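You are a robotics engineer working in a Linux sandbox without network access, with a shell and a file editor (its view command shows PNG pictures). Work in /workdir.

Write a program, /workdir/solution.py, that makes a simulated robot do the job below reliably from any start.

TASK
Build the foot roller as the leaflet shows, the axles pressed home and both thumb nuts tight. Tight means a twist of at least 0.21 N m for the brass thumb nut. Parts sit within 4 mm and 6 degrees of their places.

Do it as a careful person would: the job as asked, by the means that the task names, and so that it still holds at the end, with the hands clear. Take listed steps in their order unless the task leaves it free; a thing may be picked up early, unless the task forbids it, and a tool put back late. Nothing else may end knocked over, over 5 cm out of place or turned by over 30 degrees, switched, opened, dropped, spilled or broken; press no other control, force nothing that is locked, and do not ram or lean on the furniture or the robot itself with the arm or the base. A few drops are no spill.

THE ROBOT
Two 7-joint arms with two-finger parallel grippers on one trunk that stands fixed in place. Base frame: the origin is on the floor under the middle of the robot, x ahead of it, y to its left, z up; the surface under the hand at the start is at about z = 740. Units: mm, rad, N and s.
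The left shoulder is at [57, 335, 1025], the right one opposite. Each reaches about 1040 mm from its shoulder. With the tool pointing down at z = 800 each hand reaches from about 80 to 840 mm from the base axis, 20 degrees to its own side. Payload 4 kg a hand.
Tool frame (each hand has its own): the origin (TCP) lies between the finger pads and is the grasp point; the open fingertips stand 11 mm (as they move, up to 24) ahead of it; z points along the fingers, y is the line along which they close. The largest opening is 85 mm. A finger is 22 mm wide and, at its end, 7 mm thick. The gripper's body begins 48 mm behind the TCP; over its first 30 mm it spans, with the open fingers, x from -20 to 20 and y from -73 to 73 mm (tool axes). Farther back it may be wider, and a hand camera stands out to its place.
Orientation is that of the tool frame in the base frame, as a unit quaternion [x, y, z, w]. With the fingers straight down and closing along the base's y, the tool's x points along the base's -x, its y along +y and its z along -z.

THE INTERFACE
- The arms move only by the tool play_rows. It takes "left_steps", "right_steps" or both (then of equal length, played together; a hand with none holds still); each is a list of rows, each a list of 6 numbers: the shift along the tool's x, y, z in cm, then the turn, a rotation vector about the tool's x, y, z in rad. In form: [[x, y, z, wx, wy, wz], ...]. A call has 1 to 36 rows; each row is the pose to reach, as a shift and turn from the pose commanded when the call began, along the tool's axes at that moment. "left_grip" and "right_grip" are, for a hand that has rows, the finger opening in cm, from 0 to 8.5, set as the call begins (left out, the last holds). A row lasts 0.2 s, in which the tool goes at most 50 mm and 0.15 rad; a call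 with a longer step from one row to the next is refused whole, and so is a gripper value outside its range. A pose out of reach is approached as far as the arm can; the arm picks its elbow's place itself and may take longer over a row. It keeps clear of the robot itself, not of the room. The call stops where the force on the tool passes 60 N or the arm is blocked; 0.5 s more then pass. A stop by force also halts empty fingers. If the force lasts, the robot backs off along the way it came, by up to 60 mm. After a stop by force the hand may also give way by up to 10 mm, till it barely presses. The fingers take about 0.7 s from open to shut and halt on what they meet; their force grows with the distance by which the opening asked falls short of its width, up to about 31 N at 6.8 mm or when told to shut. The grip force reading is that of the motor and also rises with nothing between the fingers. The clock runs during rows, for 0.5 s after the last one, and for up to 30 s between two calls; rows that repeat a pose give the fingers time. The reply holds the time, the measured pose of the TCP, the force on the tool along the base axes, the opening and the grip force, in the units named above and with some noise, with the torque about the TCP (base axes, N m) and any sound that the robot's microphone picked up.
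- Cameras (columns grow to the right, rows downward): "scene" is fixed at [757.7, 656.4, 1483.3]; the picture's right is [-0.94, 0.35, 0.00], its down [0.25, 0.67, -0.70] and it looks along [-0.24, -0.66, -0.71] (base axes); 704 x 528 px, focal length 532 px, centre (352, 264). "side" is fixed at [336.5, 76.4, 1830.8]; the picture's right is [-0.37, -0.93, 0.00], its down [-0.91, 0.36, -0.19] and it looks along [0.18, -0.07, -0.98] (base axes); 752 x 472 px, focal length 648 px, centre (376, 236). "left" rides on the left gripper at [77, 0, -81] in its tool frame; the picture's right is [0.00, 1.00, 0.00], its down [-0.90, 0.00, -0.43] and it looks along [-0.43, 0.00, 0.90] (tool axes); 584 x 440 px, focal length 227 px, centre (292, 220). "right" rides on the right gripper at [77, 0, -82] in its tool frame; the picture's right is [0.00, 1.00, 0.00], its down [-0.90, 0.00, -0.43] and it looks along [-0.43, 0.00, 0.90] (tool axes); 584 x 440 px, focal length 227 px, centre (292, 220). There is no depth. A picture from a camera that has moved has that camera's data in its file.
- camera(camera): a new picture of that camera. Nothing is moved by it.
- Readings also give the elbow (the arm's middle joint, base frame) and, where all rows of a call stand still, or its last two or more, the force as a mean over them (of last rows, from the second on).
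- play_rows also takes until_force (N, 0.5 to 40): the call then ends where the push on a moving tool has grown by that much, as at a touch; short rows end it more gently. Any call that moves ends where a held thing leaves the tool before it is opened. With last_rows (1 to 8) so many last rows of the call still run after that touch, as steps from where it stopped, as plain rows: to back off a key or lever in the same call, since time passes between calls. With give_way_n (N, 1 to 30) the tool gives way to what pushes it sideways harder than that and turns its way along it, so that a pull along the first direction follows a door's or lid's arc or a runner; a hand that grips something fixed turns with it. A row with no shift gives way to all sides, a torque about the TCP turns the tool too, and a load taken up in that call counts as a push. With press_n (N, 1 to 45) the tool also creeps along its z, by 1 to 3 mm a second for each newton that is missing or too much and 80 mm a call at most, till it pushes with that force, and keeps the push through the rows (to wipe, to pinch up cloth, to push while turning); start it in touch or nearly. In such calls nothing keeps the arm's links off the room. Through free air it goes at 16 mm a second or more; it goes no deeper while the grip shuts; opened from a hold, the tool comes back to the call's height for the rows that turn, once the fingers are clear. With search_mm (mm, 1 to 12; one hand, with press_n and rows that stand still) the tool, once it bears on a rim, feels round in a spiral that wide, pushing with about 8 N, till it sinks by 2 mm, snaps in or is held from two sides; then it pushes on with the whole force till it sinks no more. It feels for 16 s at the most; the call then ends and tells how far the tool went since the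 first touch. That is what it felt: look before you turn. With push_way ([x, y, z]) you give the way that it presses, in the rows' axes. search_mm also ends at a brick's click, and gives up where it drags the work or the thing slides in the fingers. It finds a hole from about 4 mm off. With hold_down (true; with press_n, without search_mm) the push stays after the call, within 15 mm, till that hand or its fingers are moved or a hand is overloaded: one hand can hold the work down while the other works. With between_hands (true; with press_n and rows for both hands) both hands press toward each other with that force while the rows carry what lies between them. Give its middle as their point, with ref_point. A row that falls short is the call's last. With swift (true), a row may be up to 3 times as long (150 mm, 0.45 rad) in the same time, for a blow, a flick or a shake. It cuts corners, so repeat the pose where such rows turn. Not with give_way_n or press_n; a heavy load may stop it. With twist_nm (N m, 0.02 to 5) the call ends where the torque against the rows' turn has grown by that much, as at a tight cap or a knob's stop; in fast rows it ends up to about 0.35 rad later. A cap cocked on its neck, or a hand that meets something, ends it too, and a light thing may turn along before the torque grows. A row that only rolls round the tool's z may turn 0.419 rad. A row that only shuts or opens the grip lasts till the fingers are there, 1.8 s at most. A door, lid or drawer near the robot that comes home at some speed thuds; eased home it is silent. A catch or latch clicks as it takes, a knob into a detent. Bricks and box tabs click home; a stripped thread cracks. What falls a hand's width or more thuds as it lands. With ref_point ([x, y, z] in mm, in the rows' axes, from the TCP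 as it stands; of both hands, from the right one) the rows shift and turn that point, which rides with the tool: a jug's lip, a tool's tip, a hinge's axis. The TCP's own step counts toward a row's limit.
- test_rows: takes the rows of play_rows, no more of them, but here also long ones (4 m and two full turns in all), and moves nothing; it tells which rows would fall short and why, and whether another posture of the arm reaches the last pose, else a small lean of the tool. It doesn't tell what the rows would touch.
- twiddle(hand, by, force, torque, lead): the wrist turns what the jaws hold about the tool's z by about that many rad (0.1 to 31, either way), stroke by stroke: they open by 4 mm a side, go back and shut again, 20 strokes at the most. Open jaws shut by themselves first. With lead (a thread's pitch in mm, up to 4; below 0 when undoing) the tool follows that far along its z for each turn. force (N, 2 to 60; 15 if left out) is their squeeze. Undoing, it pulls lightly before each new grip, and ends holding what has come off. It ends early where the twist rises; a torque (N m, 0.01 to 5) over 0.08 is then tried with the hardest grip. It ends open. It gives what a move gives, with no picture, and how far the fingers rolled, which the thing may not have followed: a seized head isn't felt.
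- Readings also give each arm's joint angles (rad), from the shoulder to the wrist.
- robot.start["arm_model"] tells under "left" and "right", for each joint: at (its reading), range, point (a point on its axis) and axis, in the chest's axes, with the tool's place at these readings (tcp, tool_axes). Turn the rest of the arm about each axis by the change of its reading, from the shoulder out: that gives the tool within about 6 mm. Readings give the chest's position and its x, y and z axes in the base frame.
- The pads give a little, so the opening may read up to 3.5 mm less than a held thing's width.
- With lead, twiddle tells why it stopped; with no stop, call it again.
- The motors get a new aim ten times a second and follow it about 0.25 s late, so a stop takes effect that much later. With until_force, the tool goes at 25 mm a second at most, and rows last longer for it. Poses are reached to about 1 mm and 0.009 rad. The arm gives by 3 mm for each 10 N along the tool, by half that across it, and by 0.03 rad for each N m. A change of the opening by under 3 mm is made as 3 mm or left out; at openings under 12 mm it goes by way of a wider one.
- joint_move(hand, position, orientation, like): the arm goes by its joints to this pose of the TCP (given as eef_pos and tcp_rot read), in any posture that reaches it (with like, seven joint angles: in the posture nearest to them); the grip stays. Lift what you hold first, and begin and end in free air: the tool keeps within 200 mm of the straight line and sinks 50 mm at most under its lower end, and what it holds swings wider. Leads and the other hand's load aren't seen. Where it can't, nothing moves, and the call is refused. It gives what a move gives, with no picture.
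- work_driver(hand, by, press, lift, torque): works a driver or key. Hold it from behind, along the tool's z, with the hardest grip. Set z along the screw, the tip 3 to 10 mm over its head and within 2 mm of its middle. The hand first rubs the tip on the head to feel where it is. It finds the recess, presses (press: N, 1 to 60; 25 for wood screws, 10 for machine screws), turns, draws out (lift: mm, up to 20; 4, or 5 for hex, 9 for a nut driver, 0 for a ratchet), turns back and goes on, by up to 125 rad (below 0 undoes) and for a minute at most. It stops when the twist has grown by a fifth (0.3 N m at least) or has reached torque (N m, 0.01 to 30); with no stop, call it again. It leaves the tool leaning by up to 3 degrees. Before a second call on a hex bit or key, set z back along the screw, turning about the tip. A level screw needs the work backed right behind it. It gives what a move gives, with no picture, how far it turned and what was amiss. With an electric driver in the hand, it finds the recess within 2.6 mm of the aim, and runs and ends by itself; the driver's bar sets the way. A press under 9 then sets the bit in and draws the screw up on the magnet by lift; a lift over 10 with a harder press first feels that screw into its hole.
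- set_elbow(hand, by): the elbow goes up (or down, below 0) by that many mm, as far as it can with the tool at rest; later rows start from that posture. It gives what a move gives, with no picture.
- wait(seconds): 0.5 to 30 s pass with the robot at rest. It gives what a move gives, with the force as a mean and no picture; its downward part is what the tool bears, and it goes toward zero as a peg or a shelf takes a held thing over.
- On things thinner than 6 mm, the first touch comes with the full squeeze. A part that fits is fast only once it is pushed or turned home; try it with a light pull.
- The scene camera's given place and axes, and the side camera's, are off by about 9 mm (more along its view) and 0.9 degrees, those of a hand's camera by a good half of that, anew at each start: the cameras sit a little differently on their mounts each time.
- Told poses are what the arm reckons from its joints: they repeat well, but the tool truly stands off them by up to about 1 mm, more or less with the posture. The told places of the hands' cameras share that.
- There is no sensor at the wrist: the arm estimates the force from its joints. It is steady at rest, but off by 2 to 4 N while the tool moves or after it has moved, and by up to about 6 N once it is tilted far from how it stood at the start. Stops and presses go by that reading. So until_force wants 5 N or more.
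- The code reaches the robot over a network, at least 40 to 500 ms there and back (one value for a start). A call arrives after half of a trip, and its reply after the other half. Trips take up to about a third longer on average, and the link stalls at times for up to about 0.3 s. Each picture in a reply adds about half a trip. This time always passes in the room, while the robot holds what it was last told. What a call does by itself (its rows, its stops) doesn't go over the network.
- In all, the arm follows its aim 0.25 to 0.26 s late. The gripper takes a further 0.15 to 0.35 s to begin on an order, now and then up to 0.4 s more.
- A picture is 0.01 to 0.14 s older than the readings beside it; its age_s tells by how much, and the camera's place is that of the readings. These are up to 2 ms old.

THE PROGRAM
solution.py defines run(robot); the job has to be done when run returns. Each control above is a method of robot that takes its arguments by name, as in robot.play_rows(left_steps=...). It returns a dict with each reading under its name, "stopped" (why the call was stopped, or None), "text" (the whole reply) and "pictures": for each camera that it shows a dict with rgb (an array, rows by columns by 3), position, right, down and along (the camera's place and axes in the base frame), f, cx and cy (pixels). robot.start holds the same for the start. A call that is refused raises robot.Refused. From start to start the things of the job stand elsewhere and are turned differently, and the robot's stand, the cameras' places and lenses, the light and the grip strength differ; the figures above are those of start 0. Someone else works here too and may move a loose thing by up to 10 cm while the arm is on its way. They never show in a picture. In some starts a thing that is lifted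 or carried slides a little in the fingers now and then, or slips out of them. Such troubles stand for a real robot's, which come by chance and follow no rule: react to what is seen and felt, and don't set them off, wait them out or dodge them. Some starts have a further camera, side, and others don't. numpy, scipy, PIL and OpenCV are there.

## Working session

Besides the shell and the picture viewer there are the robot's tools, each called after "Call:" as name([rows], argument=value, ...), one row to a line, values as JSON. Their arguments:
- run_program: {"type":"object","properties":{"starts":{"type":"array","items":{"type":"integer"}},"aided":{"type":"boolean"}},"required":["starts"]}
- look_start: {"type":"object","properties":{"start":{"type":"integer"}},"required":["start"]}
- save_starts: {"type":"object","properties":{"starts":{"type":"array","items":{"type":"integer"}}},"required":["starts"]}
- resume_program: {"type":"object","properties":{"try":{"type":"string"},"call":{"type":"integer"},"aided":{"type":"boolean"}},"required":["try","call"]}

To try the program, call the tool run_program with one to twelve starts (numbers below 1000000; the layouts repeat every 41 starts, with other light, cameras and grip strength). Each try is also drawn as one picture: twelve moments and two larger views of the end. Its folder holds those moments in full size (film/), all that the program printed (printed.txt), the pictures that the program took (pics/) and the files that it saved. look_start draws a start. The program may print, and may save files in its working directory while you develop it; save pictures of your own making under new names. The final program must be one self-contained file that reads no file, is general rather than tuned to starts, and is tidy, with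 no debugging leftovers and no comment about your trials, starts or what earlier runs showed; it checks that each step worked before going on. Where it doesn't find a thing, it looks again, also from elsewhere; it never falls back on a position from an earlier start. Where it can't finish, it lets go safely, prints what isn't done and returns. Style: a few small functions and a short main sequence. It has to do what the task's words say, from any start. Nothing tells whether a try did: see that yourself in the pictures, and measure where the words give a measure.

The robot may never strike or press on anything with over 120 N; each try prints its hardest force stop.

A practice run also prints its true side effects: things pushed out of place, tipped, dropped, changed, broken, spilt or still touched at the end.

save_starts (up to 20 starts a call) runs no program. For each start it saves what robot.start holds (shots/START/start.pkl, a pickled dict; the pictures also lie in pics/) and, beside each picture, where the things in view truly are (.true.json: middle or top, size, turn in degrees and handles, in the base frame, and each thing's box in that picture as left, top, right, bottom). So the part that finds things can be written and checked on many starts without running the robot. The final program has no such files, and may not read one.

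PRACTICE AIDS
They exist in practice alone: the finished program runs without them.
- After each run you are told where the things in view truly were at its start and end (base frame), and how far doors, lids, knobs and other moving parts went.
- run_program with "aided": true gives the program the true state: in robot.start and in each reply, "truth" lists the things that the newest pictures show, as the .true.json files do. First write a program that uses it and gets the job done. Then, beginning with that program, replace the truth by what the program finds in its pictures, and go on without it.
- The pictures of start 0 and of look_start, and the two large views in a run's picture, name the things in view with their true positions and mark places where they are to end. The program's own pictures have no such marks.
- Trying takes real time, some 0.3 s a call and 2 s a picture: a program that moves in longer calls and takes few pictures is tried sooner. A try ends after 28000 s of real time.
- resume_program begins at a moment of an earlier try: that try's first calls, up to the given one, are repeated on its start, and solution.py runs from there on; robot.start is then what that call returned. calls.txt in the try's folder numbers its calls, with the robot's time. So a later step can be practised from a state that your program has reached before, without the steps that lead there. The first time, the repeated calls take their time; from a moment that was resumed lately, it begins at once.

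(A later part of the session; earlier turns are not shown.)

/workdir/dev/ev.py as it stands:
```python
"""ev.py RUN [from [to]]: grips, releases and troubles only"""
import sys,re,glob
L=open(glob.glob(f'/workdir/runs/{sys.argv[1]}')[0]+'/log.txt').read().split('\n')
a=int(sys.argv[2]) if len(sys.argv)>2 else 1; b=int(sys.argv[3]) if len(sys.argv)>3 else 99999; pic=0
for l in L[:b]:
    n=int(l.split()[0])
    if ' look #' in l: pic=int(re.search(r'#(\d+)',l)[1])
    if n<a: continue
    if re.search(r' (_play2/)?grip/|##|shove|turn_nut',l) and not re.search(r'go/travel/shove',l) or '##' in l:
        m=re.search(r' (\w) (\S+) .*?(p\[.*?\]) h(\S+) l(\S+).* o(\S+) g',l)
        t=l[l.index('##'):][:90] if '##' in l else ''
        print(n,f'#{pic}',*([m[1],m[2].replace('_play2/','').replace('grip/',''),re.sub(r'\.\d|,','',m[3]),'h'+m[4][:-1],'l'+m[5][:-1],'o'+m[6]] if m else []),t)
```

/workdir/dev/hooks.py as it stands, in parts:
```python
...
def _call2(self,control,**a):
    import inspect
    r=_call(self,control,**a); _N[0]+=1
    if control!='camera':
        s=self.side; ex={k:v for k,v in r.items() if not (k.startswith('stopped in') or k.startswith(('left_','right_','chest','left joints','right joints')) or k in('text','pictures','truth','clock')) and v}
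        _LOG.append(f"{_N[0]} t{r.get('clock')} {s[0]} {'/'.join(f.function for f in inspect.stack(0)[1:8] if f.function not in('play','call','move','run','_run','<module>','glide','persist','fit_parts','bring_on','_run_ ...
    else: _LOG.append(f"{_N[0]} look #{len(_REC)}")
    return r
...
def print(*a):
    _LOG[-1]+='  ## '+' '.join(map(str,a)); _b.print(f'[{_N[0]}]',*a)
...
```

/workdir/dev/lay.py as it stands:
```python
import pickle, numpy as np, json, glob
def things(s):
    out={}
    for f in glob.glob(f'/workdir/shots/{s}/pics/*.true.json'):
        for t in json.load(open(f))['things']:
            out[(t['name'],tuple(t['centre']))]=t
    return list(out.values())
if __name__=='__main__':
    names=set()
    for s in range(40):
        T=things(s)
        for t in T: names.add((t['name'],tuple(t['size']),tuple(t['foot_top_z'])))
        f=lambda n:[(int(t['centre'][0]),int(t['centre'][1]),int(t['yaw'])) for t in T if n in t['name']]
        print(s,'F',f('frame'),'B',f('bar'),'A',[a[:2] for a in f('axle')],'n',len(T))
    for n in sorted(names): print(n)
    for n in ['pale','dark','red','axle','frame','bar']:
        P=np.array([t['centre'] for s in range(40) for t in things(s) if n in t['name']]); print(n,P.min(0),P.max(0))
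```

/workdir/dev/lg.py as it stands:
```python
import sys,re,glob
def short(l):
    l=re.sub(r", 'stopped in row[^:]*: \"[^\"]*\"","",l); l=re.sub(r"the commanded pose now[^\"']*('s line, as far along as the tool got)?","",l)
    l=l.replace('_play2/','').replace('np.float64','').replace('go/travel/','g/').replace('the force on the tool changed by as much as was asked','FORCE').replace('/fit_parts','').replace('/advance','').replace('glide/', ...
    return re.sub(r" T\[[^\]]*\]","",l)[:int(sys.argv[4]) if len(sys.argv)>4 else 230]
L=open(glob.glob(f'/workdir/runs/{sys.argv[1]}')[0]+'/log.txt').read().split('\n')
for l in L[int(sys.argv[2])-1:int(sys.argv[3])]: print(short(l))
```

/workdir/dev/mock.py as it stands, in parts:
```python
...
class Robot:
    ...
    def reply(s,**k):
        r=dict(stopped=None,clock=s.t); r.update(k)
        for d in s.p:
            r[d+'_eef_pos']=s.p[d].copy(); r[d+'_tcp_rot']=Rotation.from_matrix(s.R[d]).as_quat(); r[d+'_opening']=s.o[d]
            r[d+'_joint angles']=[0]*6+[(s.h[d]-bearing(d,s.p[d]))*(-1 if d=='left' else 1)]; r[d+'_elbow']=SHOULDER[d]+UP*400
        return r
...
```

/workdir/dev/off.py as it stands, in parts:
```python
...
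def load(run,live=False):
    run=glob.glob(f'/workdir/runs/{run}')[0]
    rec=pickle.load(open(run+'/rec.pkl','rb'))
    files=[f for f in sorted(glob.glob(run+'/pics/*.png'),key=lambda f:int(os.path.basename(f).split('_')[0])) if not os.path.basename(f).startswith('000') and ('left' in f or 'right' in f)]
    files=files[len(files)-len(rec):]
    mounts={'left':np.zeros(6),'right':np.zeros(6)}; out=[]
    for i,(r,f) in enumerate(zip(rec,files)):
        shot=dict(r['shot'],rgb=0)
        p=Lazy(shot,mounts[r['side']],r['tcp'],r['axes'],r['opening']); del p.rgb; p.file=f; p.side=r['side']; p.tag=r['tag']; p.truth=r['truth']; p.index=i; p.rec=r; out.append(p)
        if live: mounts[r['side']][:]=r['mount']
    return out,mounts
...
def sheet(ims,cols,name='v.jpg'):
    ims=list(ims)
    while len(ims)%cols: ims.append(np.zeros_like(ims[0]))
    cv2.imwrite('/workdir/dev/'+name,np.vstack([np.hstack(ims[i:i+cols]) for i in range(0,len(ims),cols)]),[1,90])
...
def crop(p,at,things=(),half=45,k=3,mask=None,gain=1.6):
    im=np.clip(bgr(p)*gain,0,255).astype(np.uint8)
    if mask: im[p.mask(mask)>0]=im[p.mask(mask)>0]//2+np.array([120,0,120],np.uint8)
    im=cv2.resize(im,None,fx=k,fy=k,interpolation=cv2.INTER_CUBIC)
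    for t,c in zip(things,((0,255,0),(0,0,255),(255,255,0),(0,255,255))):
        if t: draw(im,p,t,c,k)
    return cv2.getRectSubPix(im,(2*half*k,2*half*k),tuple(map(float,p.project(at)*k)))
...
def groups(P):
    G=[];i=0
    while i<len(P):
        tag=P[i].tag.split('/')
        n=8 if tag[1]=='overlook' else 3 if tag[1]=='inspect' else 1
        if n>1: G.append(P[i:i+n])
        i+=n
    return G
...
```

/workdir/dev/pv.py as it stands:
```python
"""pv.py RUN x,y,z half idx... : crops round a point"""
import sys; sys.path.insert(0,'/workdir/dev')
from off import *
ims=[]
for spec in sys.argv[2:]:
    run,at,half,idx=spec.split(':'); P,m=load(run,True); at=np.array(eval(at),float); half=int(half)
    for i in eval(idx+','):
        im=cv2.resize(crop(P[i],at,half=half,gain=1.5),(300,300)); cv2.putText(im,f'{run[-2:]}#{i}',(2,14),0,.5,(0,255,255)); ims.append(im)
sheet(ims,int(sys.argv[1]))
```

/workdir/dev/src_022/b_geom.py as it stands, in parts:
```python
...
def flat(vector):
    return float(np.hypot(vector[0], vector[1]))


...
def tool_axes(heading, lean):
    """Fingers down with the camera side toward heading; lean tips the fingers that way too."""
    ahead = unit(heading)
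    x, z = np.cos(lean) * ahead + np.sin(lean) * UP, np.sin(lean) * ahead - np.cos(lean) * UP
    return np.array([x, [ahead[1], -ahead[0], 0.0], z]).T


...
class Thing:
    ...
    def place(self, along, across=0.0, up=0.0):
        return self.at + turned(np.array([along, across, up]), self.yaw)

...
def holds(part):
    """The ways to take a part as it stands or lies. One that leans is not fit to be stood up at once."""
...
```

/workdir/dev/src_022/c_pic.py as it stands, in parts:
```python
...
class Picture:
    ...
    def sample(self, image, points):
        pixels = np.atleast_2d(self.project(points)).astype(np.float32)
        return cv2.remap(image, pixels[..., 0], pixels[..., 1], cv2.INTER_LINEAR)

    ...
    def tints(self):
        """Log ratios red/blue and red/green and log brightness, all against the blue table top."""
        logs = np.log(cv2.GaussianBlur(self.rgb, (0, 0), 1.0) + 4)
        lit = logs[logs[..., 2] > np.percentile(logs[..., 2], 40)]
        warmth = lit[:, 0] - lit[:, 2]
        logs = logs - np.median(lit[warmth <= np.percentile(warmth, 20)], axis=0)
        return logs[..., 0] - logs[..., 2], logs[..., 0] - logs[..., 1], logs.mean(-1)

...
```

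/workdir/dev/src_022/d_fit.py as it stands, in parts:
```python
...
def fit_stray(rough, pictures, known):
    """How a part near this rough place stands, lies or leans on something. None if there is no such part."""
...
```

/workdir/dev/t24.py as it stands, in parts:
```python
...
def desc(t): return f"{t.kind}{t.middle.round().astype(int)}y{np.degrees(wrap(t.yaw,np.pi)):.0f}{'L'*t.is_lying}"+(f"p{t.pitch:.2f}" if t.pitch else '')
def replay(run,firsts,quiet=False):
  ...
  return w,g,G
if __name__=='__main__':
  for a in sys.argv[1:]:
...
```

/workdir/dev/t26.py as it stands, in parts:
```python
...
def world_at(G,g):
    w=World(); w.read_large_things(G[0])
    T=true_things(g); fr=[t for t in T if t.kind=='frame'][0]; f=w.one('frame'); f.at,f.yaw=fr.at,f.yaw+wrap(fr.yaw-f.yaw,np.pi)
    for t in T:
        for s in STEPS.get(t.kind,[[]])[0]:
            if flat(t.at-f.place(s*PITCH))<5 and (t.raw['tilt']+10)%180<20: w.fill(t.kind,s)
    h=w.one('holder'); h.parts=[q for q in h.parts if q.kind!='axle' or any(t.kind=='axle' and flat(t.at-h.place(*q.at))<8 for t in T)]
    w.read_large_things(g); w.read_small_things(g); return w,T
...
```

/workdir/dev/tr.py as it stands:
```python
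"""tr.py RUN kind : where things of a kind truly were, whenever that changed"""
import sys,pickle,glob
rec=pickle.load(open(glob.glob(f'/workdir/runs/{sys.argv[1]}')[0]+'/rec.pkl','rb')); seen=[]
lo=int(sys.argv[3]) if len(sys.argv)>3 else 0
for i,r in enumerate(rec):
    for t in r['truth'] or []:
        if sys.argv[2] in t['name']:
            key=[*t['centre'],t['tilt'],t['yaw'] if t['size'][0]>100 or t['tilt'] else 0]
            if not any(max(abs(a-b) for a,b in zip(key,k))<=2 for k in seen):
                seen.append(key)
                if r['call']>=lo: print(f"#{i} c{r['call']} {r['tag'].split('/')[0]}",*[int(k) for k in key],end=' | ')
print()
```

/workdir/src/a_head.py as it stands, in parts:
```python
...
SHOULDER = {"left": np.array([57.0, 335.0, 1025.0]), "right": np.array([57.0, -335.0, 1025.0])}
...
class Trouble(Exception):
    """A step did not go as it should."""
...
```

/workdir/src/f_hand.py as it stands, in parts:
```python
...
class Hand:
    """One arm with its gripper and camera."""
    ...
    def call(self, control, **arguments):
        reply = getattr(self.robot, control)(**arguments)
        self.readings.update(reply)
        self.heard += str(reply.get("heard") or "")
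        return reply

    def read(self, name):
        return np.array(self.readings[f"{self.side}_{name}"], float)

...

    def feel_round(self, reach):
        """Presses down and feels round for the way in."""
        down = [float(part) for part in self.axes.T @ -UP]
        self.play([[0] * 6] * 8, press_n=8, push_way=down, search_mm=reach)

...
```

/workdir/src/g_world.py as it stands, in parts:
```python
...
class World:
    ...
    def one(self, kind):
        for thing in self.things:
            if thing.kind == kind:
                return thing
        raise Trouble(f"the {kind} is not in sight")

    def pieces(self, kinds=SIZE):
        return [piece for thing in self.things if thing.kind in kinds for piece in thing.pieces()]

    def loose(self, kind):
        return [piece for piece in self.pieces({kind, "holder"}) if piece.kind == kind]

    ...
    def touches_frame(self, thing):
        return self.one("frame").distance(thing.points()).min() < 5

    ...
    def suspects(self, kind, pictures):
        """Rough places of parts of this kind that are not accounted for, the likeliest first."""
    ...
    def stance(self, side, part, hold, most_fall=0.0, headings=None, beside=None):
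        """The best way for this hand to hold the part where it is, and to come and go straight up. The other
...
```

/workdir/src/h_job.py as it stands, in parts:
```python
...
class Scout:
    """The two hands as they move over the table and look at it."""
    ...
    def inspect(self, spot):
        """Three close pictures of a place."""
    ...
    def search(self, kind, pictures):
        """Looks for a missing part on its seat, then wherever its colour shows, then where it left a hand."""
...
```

```bash
cd /workdir && for s in 14 77; do python3 dev/tr.py 024_start$s axle 30; done; python3 dev/ev.py 024_start77 60 350; python3 dev/ev.py 024_start14 40 125; python3 dev/lg.py 024_start14 54 57 200 | cut -c1-200; python3 dev/lg.py 024_start77 72 75 200| cut -c1-200
```

```text
#18 c60 look_from 539 -114 759 103 -96 | #31 c97 mount 507 -54 845 1 -162 | #32 c108 pick 508 -53 813 0 0 | #34 c116 mount 477 -145 844 0 0 | #35 c126 look_from 479 -143 813 0 0 | 
#18 c59 mount 720 2 844 0 0 | #19 c69 pick 722 3 813 0 0 | #21 c78 look_from 669 25 763 90 175 | #37 c132 pick 675 92 747 89 103 | #69 c216 pick 629 -203 813 1 -180 | #70 c220 mount 674 -3 844 0 0 | #71 c230 look_from 674 -1 813 0 0 | 
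65 #18 r let_go/mount p[719 1 872] h0.46 l0.31 o22.4 
72 #19 r pick p[627 -253 872] h0.14 l0.29 o9.9 
75 #20 r go/travel/mount p[672 -2 930] h0.49 l0.30 o0.0 ## Trouble: the axle slipped out of the right hand.
120 #36 l pick p[670 39 786] h1.48 l-0.44 o9.6 
129 #36 l let_go/put_down/set_aside p[611 82 821] h-1.77 l1.12 o21.6 
136 #38 l pick p[603 60 866] h-0.47 l0.30 o0.0 
137 #38 l pick p[603 60 866] h-0.47 l0.30 o24.0 ## Trouble: the fingers did not shut on the axle.
215 #68 r pick p[626 -202 872] h0.22 l0.30 o9.6 
226 #70 r let_go/mount p[672 -0 872] h-0.02 l0.30 o21.1 ## Trouble: no such part is in sight.
293 #94 r pick p[608 90 878] h0.65 l0.45 o0.0 
294 #94 r pick p[608 90 878] h0.65 l0.45 o24.0 ## Trouble: the fingers did not shut on the axle.
346 #117 ## Trouble: no such part is in sight.
54 #16 r pick p[539 -390 869] h-0.11 l-0.00 o10.1 
57 #17 r go/travel/mount p[493 -97 926] h0.49 l-0.00 o0.0 ## Trouble: the axle slipped out of the right hand.
92 #29 r pick p[552 -341 870] h-0.01 l0.00 o9.6 
103 #31 r let_go/mount p[509 -52 870] h0.56 l-0.00 o21.6 
111 #32 r pick p[565 -292 870] h0.08 l0.00 o9.6 
122 #34 r let_go/mount p[480 -141 869] h0.69 l0.00 o21.6 ## Trouble: no such part is within reach.
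54 t105.6 r grip/pick {'right_grip': 0.0} p[539.6, -390.2, 869.9] h-0.110 l-0.002 F[0.6, 0.1, 1.8] o10.1 g38.7 q[0.0, 0.6, 0.3, 1.6, -0.2, 0.9, 0.2]
55 look #17 SL axle carried=False 0.00 dz0.0
56 t107.0 r rise/go/travel p[539.2, -390.7, 926.6] h-0.110 l0.002 F[0.6, 0.3, -1.8] o10.1 g38.6 q[0.0, 0.5, 0.3, 1.6, -0.2, 1.1, 0.1]
57 t110.3 r g/mount p[493.4, -97.7, 926.0] h0.497 l-0.003 F[0.2, 0.4, -0.5] o0.0 g28.3 {'stopped': 'stopped in row 12 (right hand): the held thing left the tool; the commanded pose is now the measured
72 t137.6 r grip/pick {'right_grip': 0.0} p[627.4, -253.9, 872.1] h0.143 l0.294 F[-1.5, -1.0, -0.4] o9.9 g44.8 q[0.2, 0.6, 0.1, 1.7, -0.1, 0.6, 0.1]
73 look #20 SL axle carried=False 0.00 dz0.0
74 t138.9 r rise/go/travel p[626.5, -254.2, 928.5] h0.143 l0.294 F[0.3, 0.8, -2.0] o9.9 g45.1 q[0.2, 0.5, 0.1, 1.6, -0.1, 0.7, 0.1]
75 t141.8 r g/mount p[672.2, -2.7, 930.4] h0.494 l0.302 F[0.2, 0.4, 0.6] o0.0 g32.6 {'stopped': 'stopped in row 11 (right hand): the held thing left the tool; the commanded pose is now the measured on
```

```bash
cd /workdir && export OMP_NUM_THREADS=1; python3 dev/pv.py 5 024_start14:539,-114,759:110:26,27,28,43,44 024_start77:669,25,763:90:29,30,35,36 024_start77:620,82,790:150:37,38,47,48,93,94; python3 dev/lg.py 024_start77 113 137 260 | sed -E 's/ q\[.*\]//' | cut -c1-170
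```

```text
113 t202.2 r go/park/travel p[266.3, -335.7, 1078.8] h0.006 l0.006 F[0.8, -1.5, 2.2] o85.1 g0.1
114 t206.2 l g/pick {'left_grip': (2.4)} p[669.9, 45.0, 938.8] h1.492 l-0.448 F[1.4, 0.9, 0.2] o24.3 g0.0
115 t207.3 l g/pick {'left_grip': (2.4)} p[670.7, 44.3, 934.1] h1.492 l-0.448 F[0.0, -1.6, -0.7] o24.3 g0.1
116 look #35
117 t209.3 l pick p[670.9, 41.5, 802.4] h1.492 l-0.454 F[-0.8, 0.9, -0.2] o24.3 g0.0
118 look #36
119 t211.2 l feel/pick {'until_force': 8} p[670.1, 39.7, 786.2] h1.489 l-0.448 F[1.1, -1.5, 0.7] o24.3 g0.2
120 t212.5 l grip/pick {'left_grip': 0.0} p[670.1, 39.8, 786.3] h1.489 l-0.448 F[1.0, -1.4, 0.7] o9.6 g44.8
121 t214.3 l rise/go/travel p[669.2, 40.2, 946.8] h1.489 l-0.448 F[1.1, -1.2, -0.3] o9.6 g44.6
122 t219.0 l g/put_down p[492.2, 130.9, 904.3] h-0.468 l0.001 F[-1.5, 0.5, -0.3] o9.6 g44.9
123 t223.7 l g/put_down p[611.5, 82.9, 896.9] h-1.770 l0.999 F[1.5, -0.2, -1.5] o9.6 g45.1
124 t224.7 l g/put_down p[610.0, 82.6, 890.3] h-1.774 l1.114 F[0.9, 0.3, -0.7] o9.6 g44.7
125 t225.6 l g/put_down p[610.6, 83.6, 889.2] h-1.772 l1.117 F[1.8, -0.6, -1.4] o9.6 g45.1
126 t228.5 l raise_elbow/g/put_down/set_aside {'by': 200} p[610.8, 83.0, 888.8] h-1.774 l1.123 F[1.4, 2.0, -1.9] o9.6 g44.7 {'left hand out of reach, approached as far as
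127 t231.4 l feel/put_down/set_aside {'until_force': 8} p[610.9, 82.9, 838.8] h-1.774 l1.116 F[1.1, 0.7, -1.6] o9.6 g45.0
128 t235.9 l feel/put_down/set_aside {'until_force': 6} p[611.3, 82.6, 821.3] h-1.774 l1.123 F[2.9, 0.4, 0.9] o9.6 g44.9 {'stopped': "stopped in row 19 (left hand): FORCE
129 t237.0 l grip/let_go/put_down/set_aside {'left_grip': 2.16} p[611.3, 82.7, 821.2] h-1.774 l1.123 F[2.9, 0.7, 0.5] o21.6 g0.0
130 t239.8 l rise/go/travel p[610.7, 82.8, 925.9] h-1.773 l1.124 F[1.9, -1.0, 0.4] o21.6 g0.1
131 t244.3 l g/pick {'left_grip': (2.4)} p[603.6, 60.9, 934.1] h-0.461 l0.301 F[0.4, 1.2, 0.4] o24.3 g0.1
132 look #37
133 t245.8 l pick p[604.0, 61.2, 907.9] h-0.463 l0.301 F[0.7, 0.7, -0.8] o24.3 g0.0
134 look #38
135 t248.8 l feel/pick {'until_force': 8} p[604.1, 61.0, 866.7] h-0.463 l0.301 F[-0.2, -0.8, 2.1] o24.3 g0.1
136 t250.3 l grip/pick {'left_grip': 0.0} p[603.9, 60.7, 866.7] h-0.471 l0.301 F[-1.4, -1.8, 1.9] o0.0 g35.9
137 t251.5 l grip/pick {'left_grip': (2.4)} p[603.9, 60.8, 866.6] h-0.471 l0.301 F[-1.3, -1.9, 1.9] o24.0 g0.0  ## Trouble: the fingers did not shut on the axle.
```

View /workdir/dev/v.jpg

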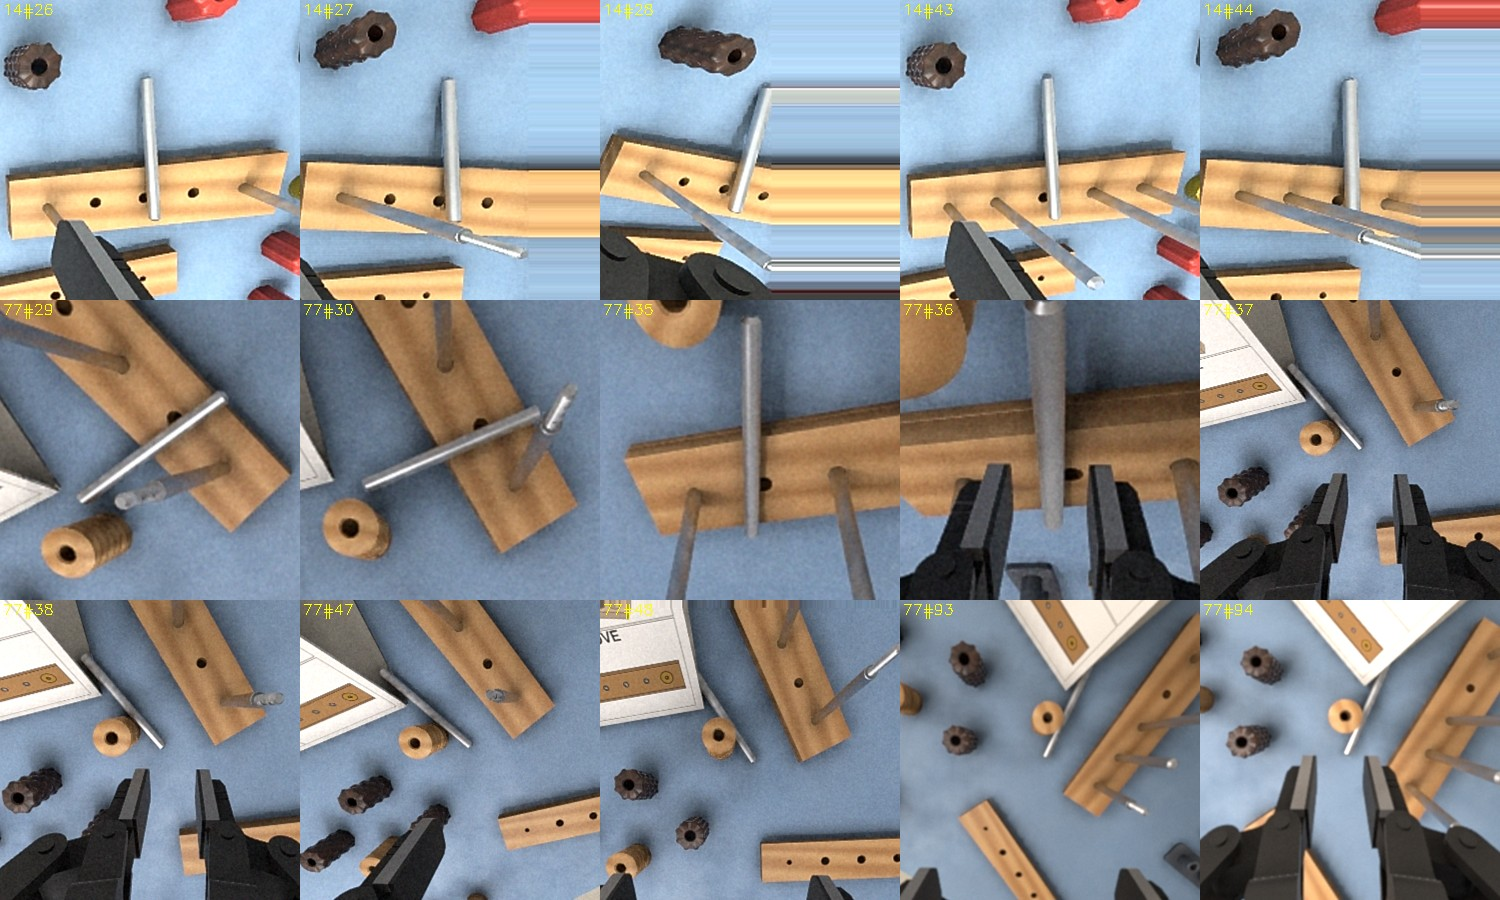

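```bash
cd /workdir && export OMP_NUM_THREADS=1; cat > dev/t30.py <<'E'
import sys; sys.path.insert(0,'/workdir/dev')
from off import *
from t24 import replay,desc
run,first=sys.argv[1].split(':')
w,g,G=replay(run,[int(first)])
for t in w.things: print(desc(t),end=' ')
print()
for p in [t for t in w.things if t.kind=='axle']:
    print(p, w.touches_frame(p))
    for side in SHOULDER:
        print(side,[(h.lean,h.along,round(s.cost,1),round(s.heading,1)) for h in holds(p) if h.opening>20 and (s:=w.stance(side,p,h))])
E
python3 dev/t30.py 024_start14:18 & python3 dev/t30.py 024_start77:39 > /tmp/b.txt; wait; cat /tmp/b.txt; grep -c "" /dev/null; for r in runs/02[124]_*; do python3 - $r <<'E'
import sys,re
L=open(sys.argv[1]+'/log.txt').read().split('\n')
for i,l in enumerate(L):
    if 'let_go/put_down' in l and re.search(r' l(0\.9|1\.)',l) and float(re.search(r' o([\d.]+) g',l)[1])<25:
        nx=next((m for m in L[i+1:] if 'grip/pick' in m),'')
        print(sys.argv[1][5:],i+1,re.search(r'p\[.*?F\[.*?\]',L[i-1])[0],'stop' if 'stopped' in L[i-1] else '','->',re.search(r' o[\d.]+',nx)[0] if nx else '')
E
done
```

```text
start14 18 bar1.00 MISS axle: [ 522 -108  758]->axle[ 540 -115  760]y-18Lp0.23 take=True TRUE axle[539.0, -114.0, 759.0]t103
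leaflet[922  76 742]y80 frame[493 -98 749]y71 holder[ 552 -342  744]y75 bar[417  17 748]y78 pale[705 109 767]y0 pale[600 274 767]y0 red[ 648 -182  758]y0 pale[595 363 767]y0 dark[722 231 767]y0 pale[540 266 767]y0 nut[ 690 -242  746]y0 nut[ 426 -257  746]y0 red[ 365 -223  758]y0 dark[557  81 767]y0 red[ 300 -200  758]y0 dark[657 -36 767]y0 dark[541 458 767]y0 axle[ 540 -115  760]y-18Lp0.23 
Thing(kind='axle', at=array([ 538.59, -114.2 ,  754.9 ]), yaw=np.float64(2.8216405684199453), size=(133, 10, 10), pitch=np.float64(0.2260441831785714), parts=[]) True
left [(0.0, -45.0, np.float64(4.3), np.float64(-0.3)), (0.0, -60.0, np.float64(2.4), np.float64(-0.3)), (0.3, 0.0, np.float64(0.5), np.float64(-0.3)), (0.3, 15.0, np.float64(0.8), np.float64(-0.3)), (0.3, -15.0, np.float64(0.8), np.float64(-0.3)), (0.3, 30.0, np.float64(1.4), np.float64(-0.3)), (0.3, -30.0, np.float64(1.4), np.float64(-0.3)), (0.3, 45.0, np.float64(2.0), np.float64(-0.3)), (0.3, -45.0, np.float64(2.0), np.float64(-0.3)), (0.3, -60.0, np.float64(2.6), np.float64(-0.3)), (0.45, 0.0, np.float64(0.7), np.float64(-0.3)), (0.45, 15.0, np.float64(1.0), np.float64(-0.3)), (0.45, 30.0, np.float64(1.6), np.float64(-0.3)), (0.45, -30.0, np.float64(1.6), np.float64(-0.3)), (0.45, 45.0, np.float64(2.2), np.float64(-0.3)), (0.45, -45.0, np.float64(2.2), np.float64(-0.3)), (0.45, 60.0, np.float64(2.8), np.float64(-0.3)), (0.45, -60.0, np.float64(2.8), np.float64(-0.3)), (0.75, 0.0, np.float64(1.2), np.float64(-0.3)), (0.75, 15.0, np.float64(1.8), np.float64(-0.3)), (0.75, 30.0, np.float64(2.4), np.float64(-0.3)), (0.75, -30.0, np.float64(2.4), np.float64(-0.3)), (0.75, 45.0, np.float64(3.0), np.float64(-0.3)), (0.75, -45.0, np.float64(3.0), np.float64(-0.3)), (0.75, 60.0, np.float64(3.6), np.float64(-0.3)), (0.75, -60.0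, np.float64(3.6), np.float64(-0.3))]
right [(0.0, 0.0, np.float64(1.0), np.float64(-0.3)), (0.0, 15.0, np.float64(0.6), np.float64(-0.3)), (0.0, -15.0, np.float64(0.7), np.float64(2.8)), (0.0, 30.0, np.float64(1.2), np.float64(-0.3)), (0.0, -30.0, np.float64(1.3), np.float64(2.8)), (0.0, 45.0, np.float64(1.8), np.float64(-0.3)), (0.0, -45.0, np.float64(1.8), np.float64(-0.3)), (0.0, 60.0, np.float64(2.5), np.float64(2.8)), (0.0, -60.0, np.float64(2.4), np.float64(-0.3)), (0.3, 0.0, np.float64(0.5), np.float64(-0.3)), (0.3, 15.0, np.float64(0.8), np.float64(-0.3)), (0.3, -15.0, np.float64(0.8), np.float64(-0.3)), (0.3, 30.0, np.float64(1.4), np.float64(-0.3)), (0.3, -30.0, np.float64(1.4), np.float64(-0.3)), (0.3, 45.0, np.float64(2.0), np.float64(-0.3)), (0.3, -45.0, np.float64(2.0), np.float64(-0.3)), (0.3, 60.0, np.float64(2.6), np.float64(-0.3)), (0.3, -60.0, np.float64(2.6), np.float64(-0.3)), (-0.3, 0.0, np.float64(0.2), np.float64(-0.3)), (-0.3, 15.0, np.float64(0.8), np.float64(-0.3)), (-0.3, -15.0, np.float64(0.9), np.float64(2.8)), (-0.3, 30.0, np.float64(1.5), np.float64(2.8)), (-0.3, -30.0, np.float64(1.4), np.float64(-0.3)), (-0.3, 45.0, np.float64(2.1), np.float64(2.8)), (-0.3, -45.0, np.float64(2.0), np.float64(-0.3)), (-0.3, 60.0, np.float64(2.7), np.float64(2.8)), (-0.3, -60.0, np.float64(2.6), np.float64(-0.3)), (0.45, 0.0, np.float64(0.7), np.float64(-0.3)), (0.45, 15.0, np.float64(1.0), np.float64(-0.3)), (0.45, 30.0, np.float64(1.6), np.float64(-0.3)), (0.45, -30.0, np.float64(1.6), np.float64(-0.3)), (0.45, 45.0, np.float64(2.2), np.float64(-0.3)), (0.45, -45.0, np.float64(2.2), np.float64(-0.3)), (0.45, 60.0, np.float64(2.8), np.float64(-0.3)), (0.45, -60.0, np.float64(2.8), np.float64(-0.3)), (0.75, 0.0, np.float64(1.2), np.float64(-0.3)), (0.75,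 15.0, np.float64(1.8), np.float64(-0.3)), (0.75, 30.0, np.float64(2.4), np.float64(-0.3)), (0.75, -30.0, np.float64(2.4), np.float64(-0.3)), (0.75, 45.0, np.float64(3.0), np.float64(-0.3)), (0.75, -45.0, np.float64(3.0), np.float64(-0.3)), (0.75, 60.0, np.float64(3.6), np.float64(-0.3)), (0.75, -60.0, np.float64(3.6), np.float64(-0.3))]
start77 39 bar1.00 MISS axle: [666  90 740]c->None [ 801 -567  740]->None [ 828 -567  740]->None MISS red: [ 642 -423  740]c->False MISS nut: [ 693 -210  740]c->False TRUE axle[675.0, 92.0, 747.0]t89
leaflet[832 295 742]y77 frame[722   3 749]y5 holder[ 630 -255  744]y-90 bar[443 -10 748]y71 pale[646 109 767]y0 pale[551 268 767]y0 pale[400 229 767]y0 red[ 420 -353  758]y0 nut[ 486 -245  746]y0 red[ 376 -258  758]y0 dark[634 219 767]y0 dark[557 179 767]y0 pale[400 424 767]y0 dark[411 310 767]y0 dark[603 327 767]y0 red[ 638 -410  758]y0 nut[ 692 -208  746]y0 
0
022_start16 116 p[588.2, 226.3, 833.4] h-1.818 l1.130 F[1.4, 1.8, 8.3]  ->  o9.6
022_start17 155 p[540.4, -346.3, 807.7] h1.857 l1.120 F[0.9, 2.7, 0.4] stop ->  o0.0
022_start17 212 p[517.6, -321.0, 832.2] h1.909 l1.126 F[1.4, 3.5, 0.3] stop ->  o10.0
022_start22 98 p[537.1, -252.8, 805.5] h-1.711 l1.121 F[0.6, 2.4, 1.1] stop ->  o10.1
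022_start22 404 p[546.4, -136.2, 808.4] h-2.105 l1.124 F[1.6, -0.4, 0.5] stop ->  o10.1
022_start24 154 p[654.6, 10.7, 861.6] h-1.579 l0.970 F[-1.5, 0.8, 1.9]  ->  o9.6
022_start27 135 p[645.8, -417.8, 805.4] h1.205 l1.129 F[1.0, 3.7, 2.4] stop ->  o10.1
022_start9 179 p[672.9, -349.1, 807.4] h-1.369 l1.120 F[0.7, -0.5, 1.6] stop ->  o9.9
024_start27 196 p[559.6, -322.1, 806.0] h1.642 l1.129 F[0.9, 3.7, 3.5] stop ->  o0.0
024_start27 246 p[560.7, -298.3, 819.8] h1.687 l1.128 F[-0.2, 3.2, 3.0] stop ->  o10.1
024_start42 145 p[685.5, 93.9, 781.0] h0.710 l0.979 F[-2.7, 0.6, 4.4] stop ->  o9.7
024_start63 137 p[568.6, -112.8, 834.7] h-0.937 l1.124 F[2.8, -1.0, 1.2] stop ->  o9.9
024_start77 129 p[611.3, 82.6, 821.3] h-1.774 l1.123 F[2.9, 0.4, 0.9] stop ->  o0.0
```

```bash
cd /workdir && export OMP_NUM_THREADS=1; cat > dev/rp.py <<'E'
"""rp.py: replays a try through the current sources, with its logged readings and pictures, up to a call.  job=replay(RUN,call)"""
import sys; sys.path.insert(0,'/workdir/dev')
import off, ast, inspect
from off import *
from t24 import desc
class End(BaseException): pass
class Rb:
    class Refused(Exception): pass
    def __init__(s,run,last):
        s.L=open(glob.glob(f'/workdir/runs/{run}')[0]+'/log.txt').read().split('\n'); s.n=0; s.last=last; s.P,_=load(run); s.k=0
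        s.start={}
        for d,y in(('left',196),('right',-200)):
            s.start.update({d+'_eef_pos':[415,y,1085],d+'_tcp_rot':[0,1,0,0],d+'_opening':85,d+'_joint angles':[0]*6+[2.4],d+'_elbow':SHOULDER[d]})
        while re.match(r'\d+ t\S+ \w (_play2/)?(glide/)?rise ',s.L[s.n]): s.start.update(s.step())
    def step(s,**k):
        if s.n>=s.last: raise End
        l=s.L[s.n]; s.n+=1
        m=re.match(r'\d+ t(\S+) (\w) (\S*) .* p(\[.*?\]) h(\S+) l(\S+) F.* o(\S+) g\S+ (\{.*\}) q(\[.*?\])',l)
        if not m: print('DIVERGED at',l[:80],[f.function for f in inspect.stack(0)[2:9]]); raise End
        d='left' if m[2]=='l' else 'right'; r=dict(stopped=None,clock=float(m[1])); r.update(ast.literal_eval(m[8]))
        nxt=s.L[s.n] if s.n<len(s.L) else ''; R=tool_axes(float(m[5]),float(m[6]))
        if ' look #' in nxt and s.P[s.k].side==d: R=s.P[s.k].axes
        r.update({d+'_eef_pos':eval(m[4]),d+'_tcp_rot':Rotation.from_matrix(R).as_quat(),d+'_opening':float(m[7]),d+'_joint angles':eval(m[9]),d+'_elbow':SHOULDER[d]+np.array([0,900,0])*('raise_elbow' in nxt)})
        return r
    play_rows=twiddle=set_elbow=joint_move=step
def replay(run,last):
    rb=Rb(run,last); box=[]
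    def look(h):
        while rb.n<rb.last and ' look #' not in rb.L[rb.n]: h.readings.update(rb.step())
        if rb.n>=rb.last: raise End
        p=rb.P[rb.k]; rb.k+=1; rb.n+=1; p.mount=h.mount; rb.P[rb.k-1]=copy.copy(p)
        tag=inspect.stack(0)[1].function
        if p.side!=h.side or tag!=p.tag.split('/')[0]: print('DIVERGED at picture',rb.k-1,'call',rb.n,p.side,p.tag,'now',h.side,[f.function for f in inspect.stack(0)[1:5]]); raise End
        return p
    def glide(h,poses,step,rest,**o):
        me='feel' if 'until_force' in o else 'move'; goal=np.atleast_2d(poses)[-1]
        for j in range(rb.n,min(rb.n+6,len(rb.L))):
            l=rb.L[j]; m=re.search(r' p(\[.*?\]) h',l)
            if not m or l.split()[2]!=h.side[0] or ('until_force' in l)!=(me=='feel') or re.search(r' (_play2/)?(grip|feel_round|turn_nut)',l): break
            if "'stopped'" in l or '##' in l and 'slipped' in l or np.linalg.norm(np.array(eval(m[1]))-goal[:3])<(14 if me=='feel' else 6):
                while rb.n<j: h.readings.update(rb.step())
                return h.play([[0]*6],**o)['stopped']
        h.readings.update({h.side+'_eef_pos':goal[:3],h.side+'_tcp_rot':Rotation.from_matrix(tool_axes(*goal[3:])).as_quat()}); h.parked=False
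    play=Hand.play
    def play2(h,rows,grip=None,**o):
        f=inspect.stack(0)[1].function
        if f in('grip','feel_round'):
            while rb.n<rb.last and ' look #' not in rb.L[rb.n] and not re.search(r' (_play2/)?'+f,rb.L[rb.n]): h.readings.update(rb.step())
        r=play(h,rows,grip,**o)
        if h.load and 'slipped' in rb.L[rb.n-1]: h.left,h.load=h.held,None; raise Trouble('injected')
        return r
    init=Scout.__init__
    def init2(s,r): init(s,r); box.append(s)
    old=Hand.look,Hand.glide; Hand.look,Hand.glide,Hand.play,Scout.__init__=look,glide,play2,init2
    try: off.run(rb)
    except End: pass
    finally: (Hand.look,Hand.glide),Hand.play,Scout.__init__=old,play,init
    box[0].rb=rb; return box[0]
import copy
if __name__=='__main__':
    job=replay(sys.argv[1],int(sys.argv[2])); w=job.world
    print(job.rb.n,*[desc(t) for t in w.things]); print([desc(t) for t in w.loose('axle')])
E
time python3 dev/rp.py 024_start14 87
```

```text
Trouble: the axle slipped out of the right hand.
87 leaflet[934  73 742]y80 frame[493 -98 749]y71 holder[ 552 -342  744]y75 bar[417  17 748]y78 pale[705 109 767]y0 pale[600 274 767]y0 red[ 648 -182  758]y0 pale[595 363 767]y0 dark[722 231 767]y0 pale[540 266 767]y0 nut[ 690 -242  746]y0 nut[ 426 -257  746]y0 red[ 365 -223  758]y0 dark[557  81 767]y0 red[ 300 -200  758]y0 dark[657 -36 767]y0 dark[541 458 767]y0 axle[834 109 745]y80L
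['axle[ 552 -342  812]y75', 'axle[ 565 -294  812]y75', 'axle[834 109 745]y80L']
real	0m19.862s
user	0m19.551s
sys	0m0.800s
```

```bash
cd /workdir && export OMP_NUM_THREADS=1; cat > dev/t31.py <<'E'
import sys; sys.path.insert(0,'/workdir/dev')
import off
from off import *
import t26
from t24 import desc
P,m=load('024_start77',True); G=groups(P); ims=[]
for k,g in enumerate(G):
    if len(g)==8 and g[0].index>38 and len(ims)<12:
        w,T=t26.world_at(G,g); t=[t for t in T if t.kind=='axle' and t.is_lying][0]; t.yaw=np.radians(13)
        R=w.suspects('axle',g); print([(r.at.astype(int)) for r in R]); c=G[k+1]
        r=min(R,key=lambda r:flat(r.at-t.at)); off.fit_stray(r,c,w.pieces()); M=t26.M; print(desc(M[0]),np.round(M[1:],2))
        for p in c:
            line=np.linspace(t.place(-60,0,5),t.place(60,0,5),9)
            print(p.index,*[p.sample(x,line)[0].round(2) for x in p.tints[::2]])
            ims.append(cv2.resize(crop(p,t.at,[M[0],w.one('leaflet')],half=80,mask='steel'),(300,300)))
sheet(ims,6)
E
python3 dev/t31.py
```

```text
[array([666,  90, 740]), array([ 801, -567,  740]), array([ 828, -567,  740])]
axle[676  94 745]y14L [ 0.16 -4.2   0.41]
47 [0.3] [0.37]
48 [0.31] [0.23]
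49 [0.44] [0.44]
[array([651,  87, 740]), array([1002, -162,  740]), array([1002, -327,  740])]
axle[677  94 745]y14L [ 0.15 -4.44  0.4 ]
79 [0.31] [0.33]
80 [0.29] [0.26]
81 [0.41] [0.5]
[array([666,  90, 740]), array([381, 627, 740]), array([402, 621, 740])]
axle[676  94 745]y14L [ 0.16 -4.22  0.42]
103 [0.31] [0.32]
104 [0.29] [0.28]
105 [0.37] [0.55]
[array([669,  90, 740]), array([ 804, -567,  740]), array([ 828, -567,  740])]
axle[677  94 745]y14L [ 0.16 -4.1   0.45]
126 [0.3] [0.34]
127 [0.31] [0.24]
128 [0.38] [0.55]
```

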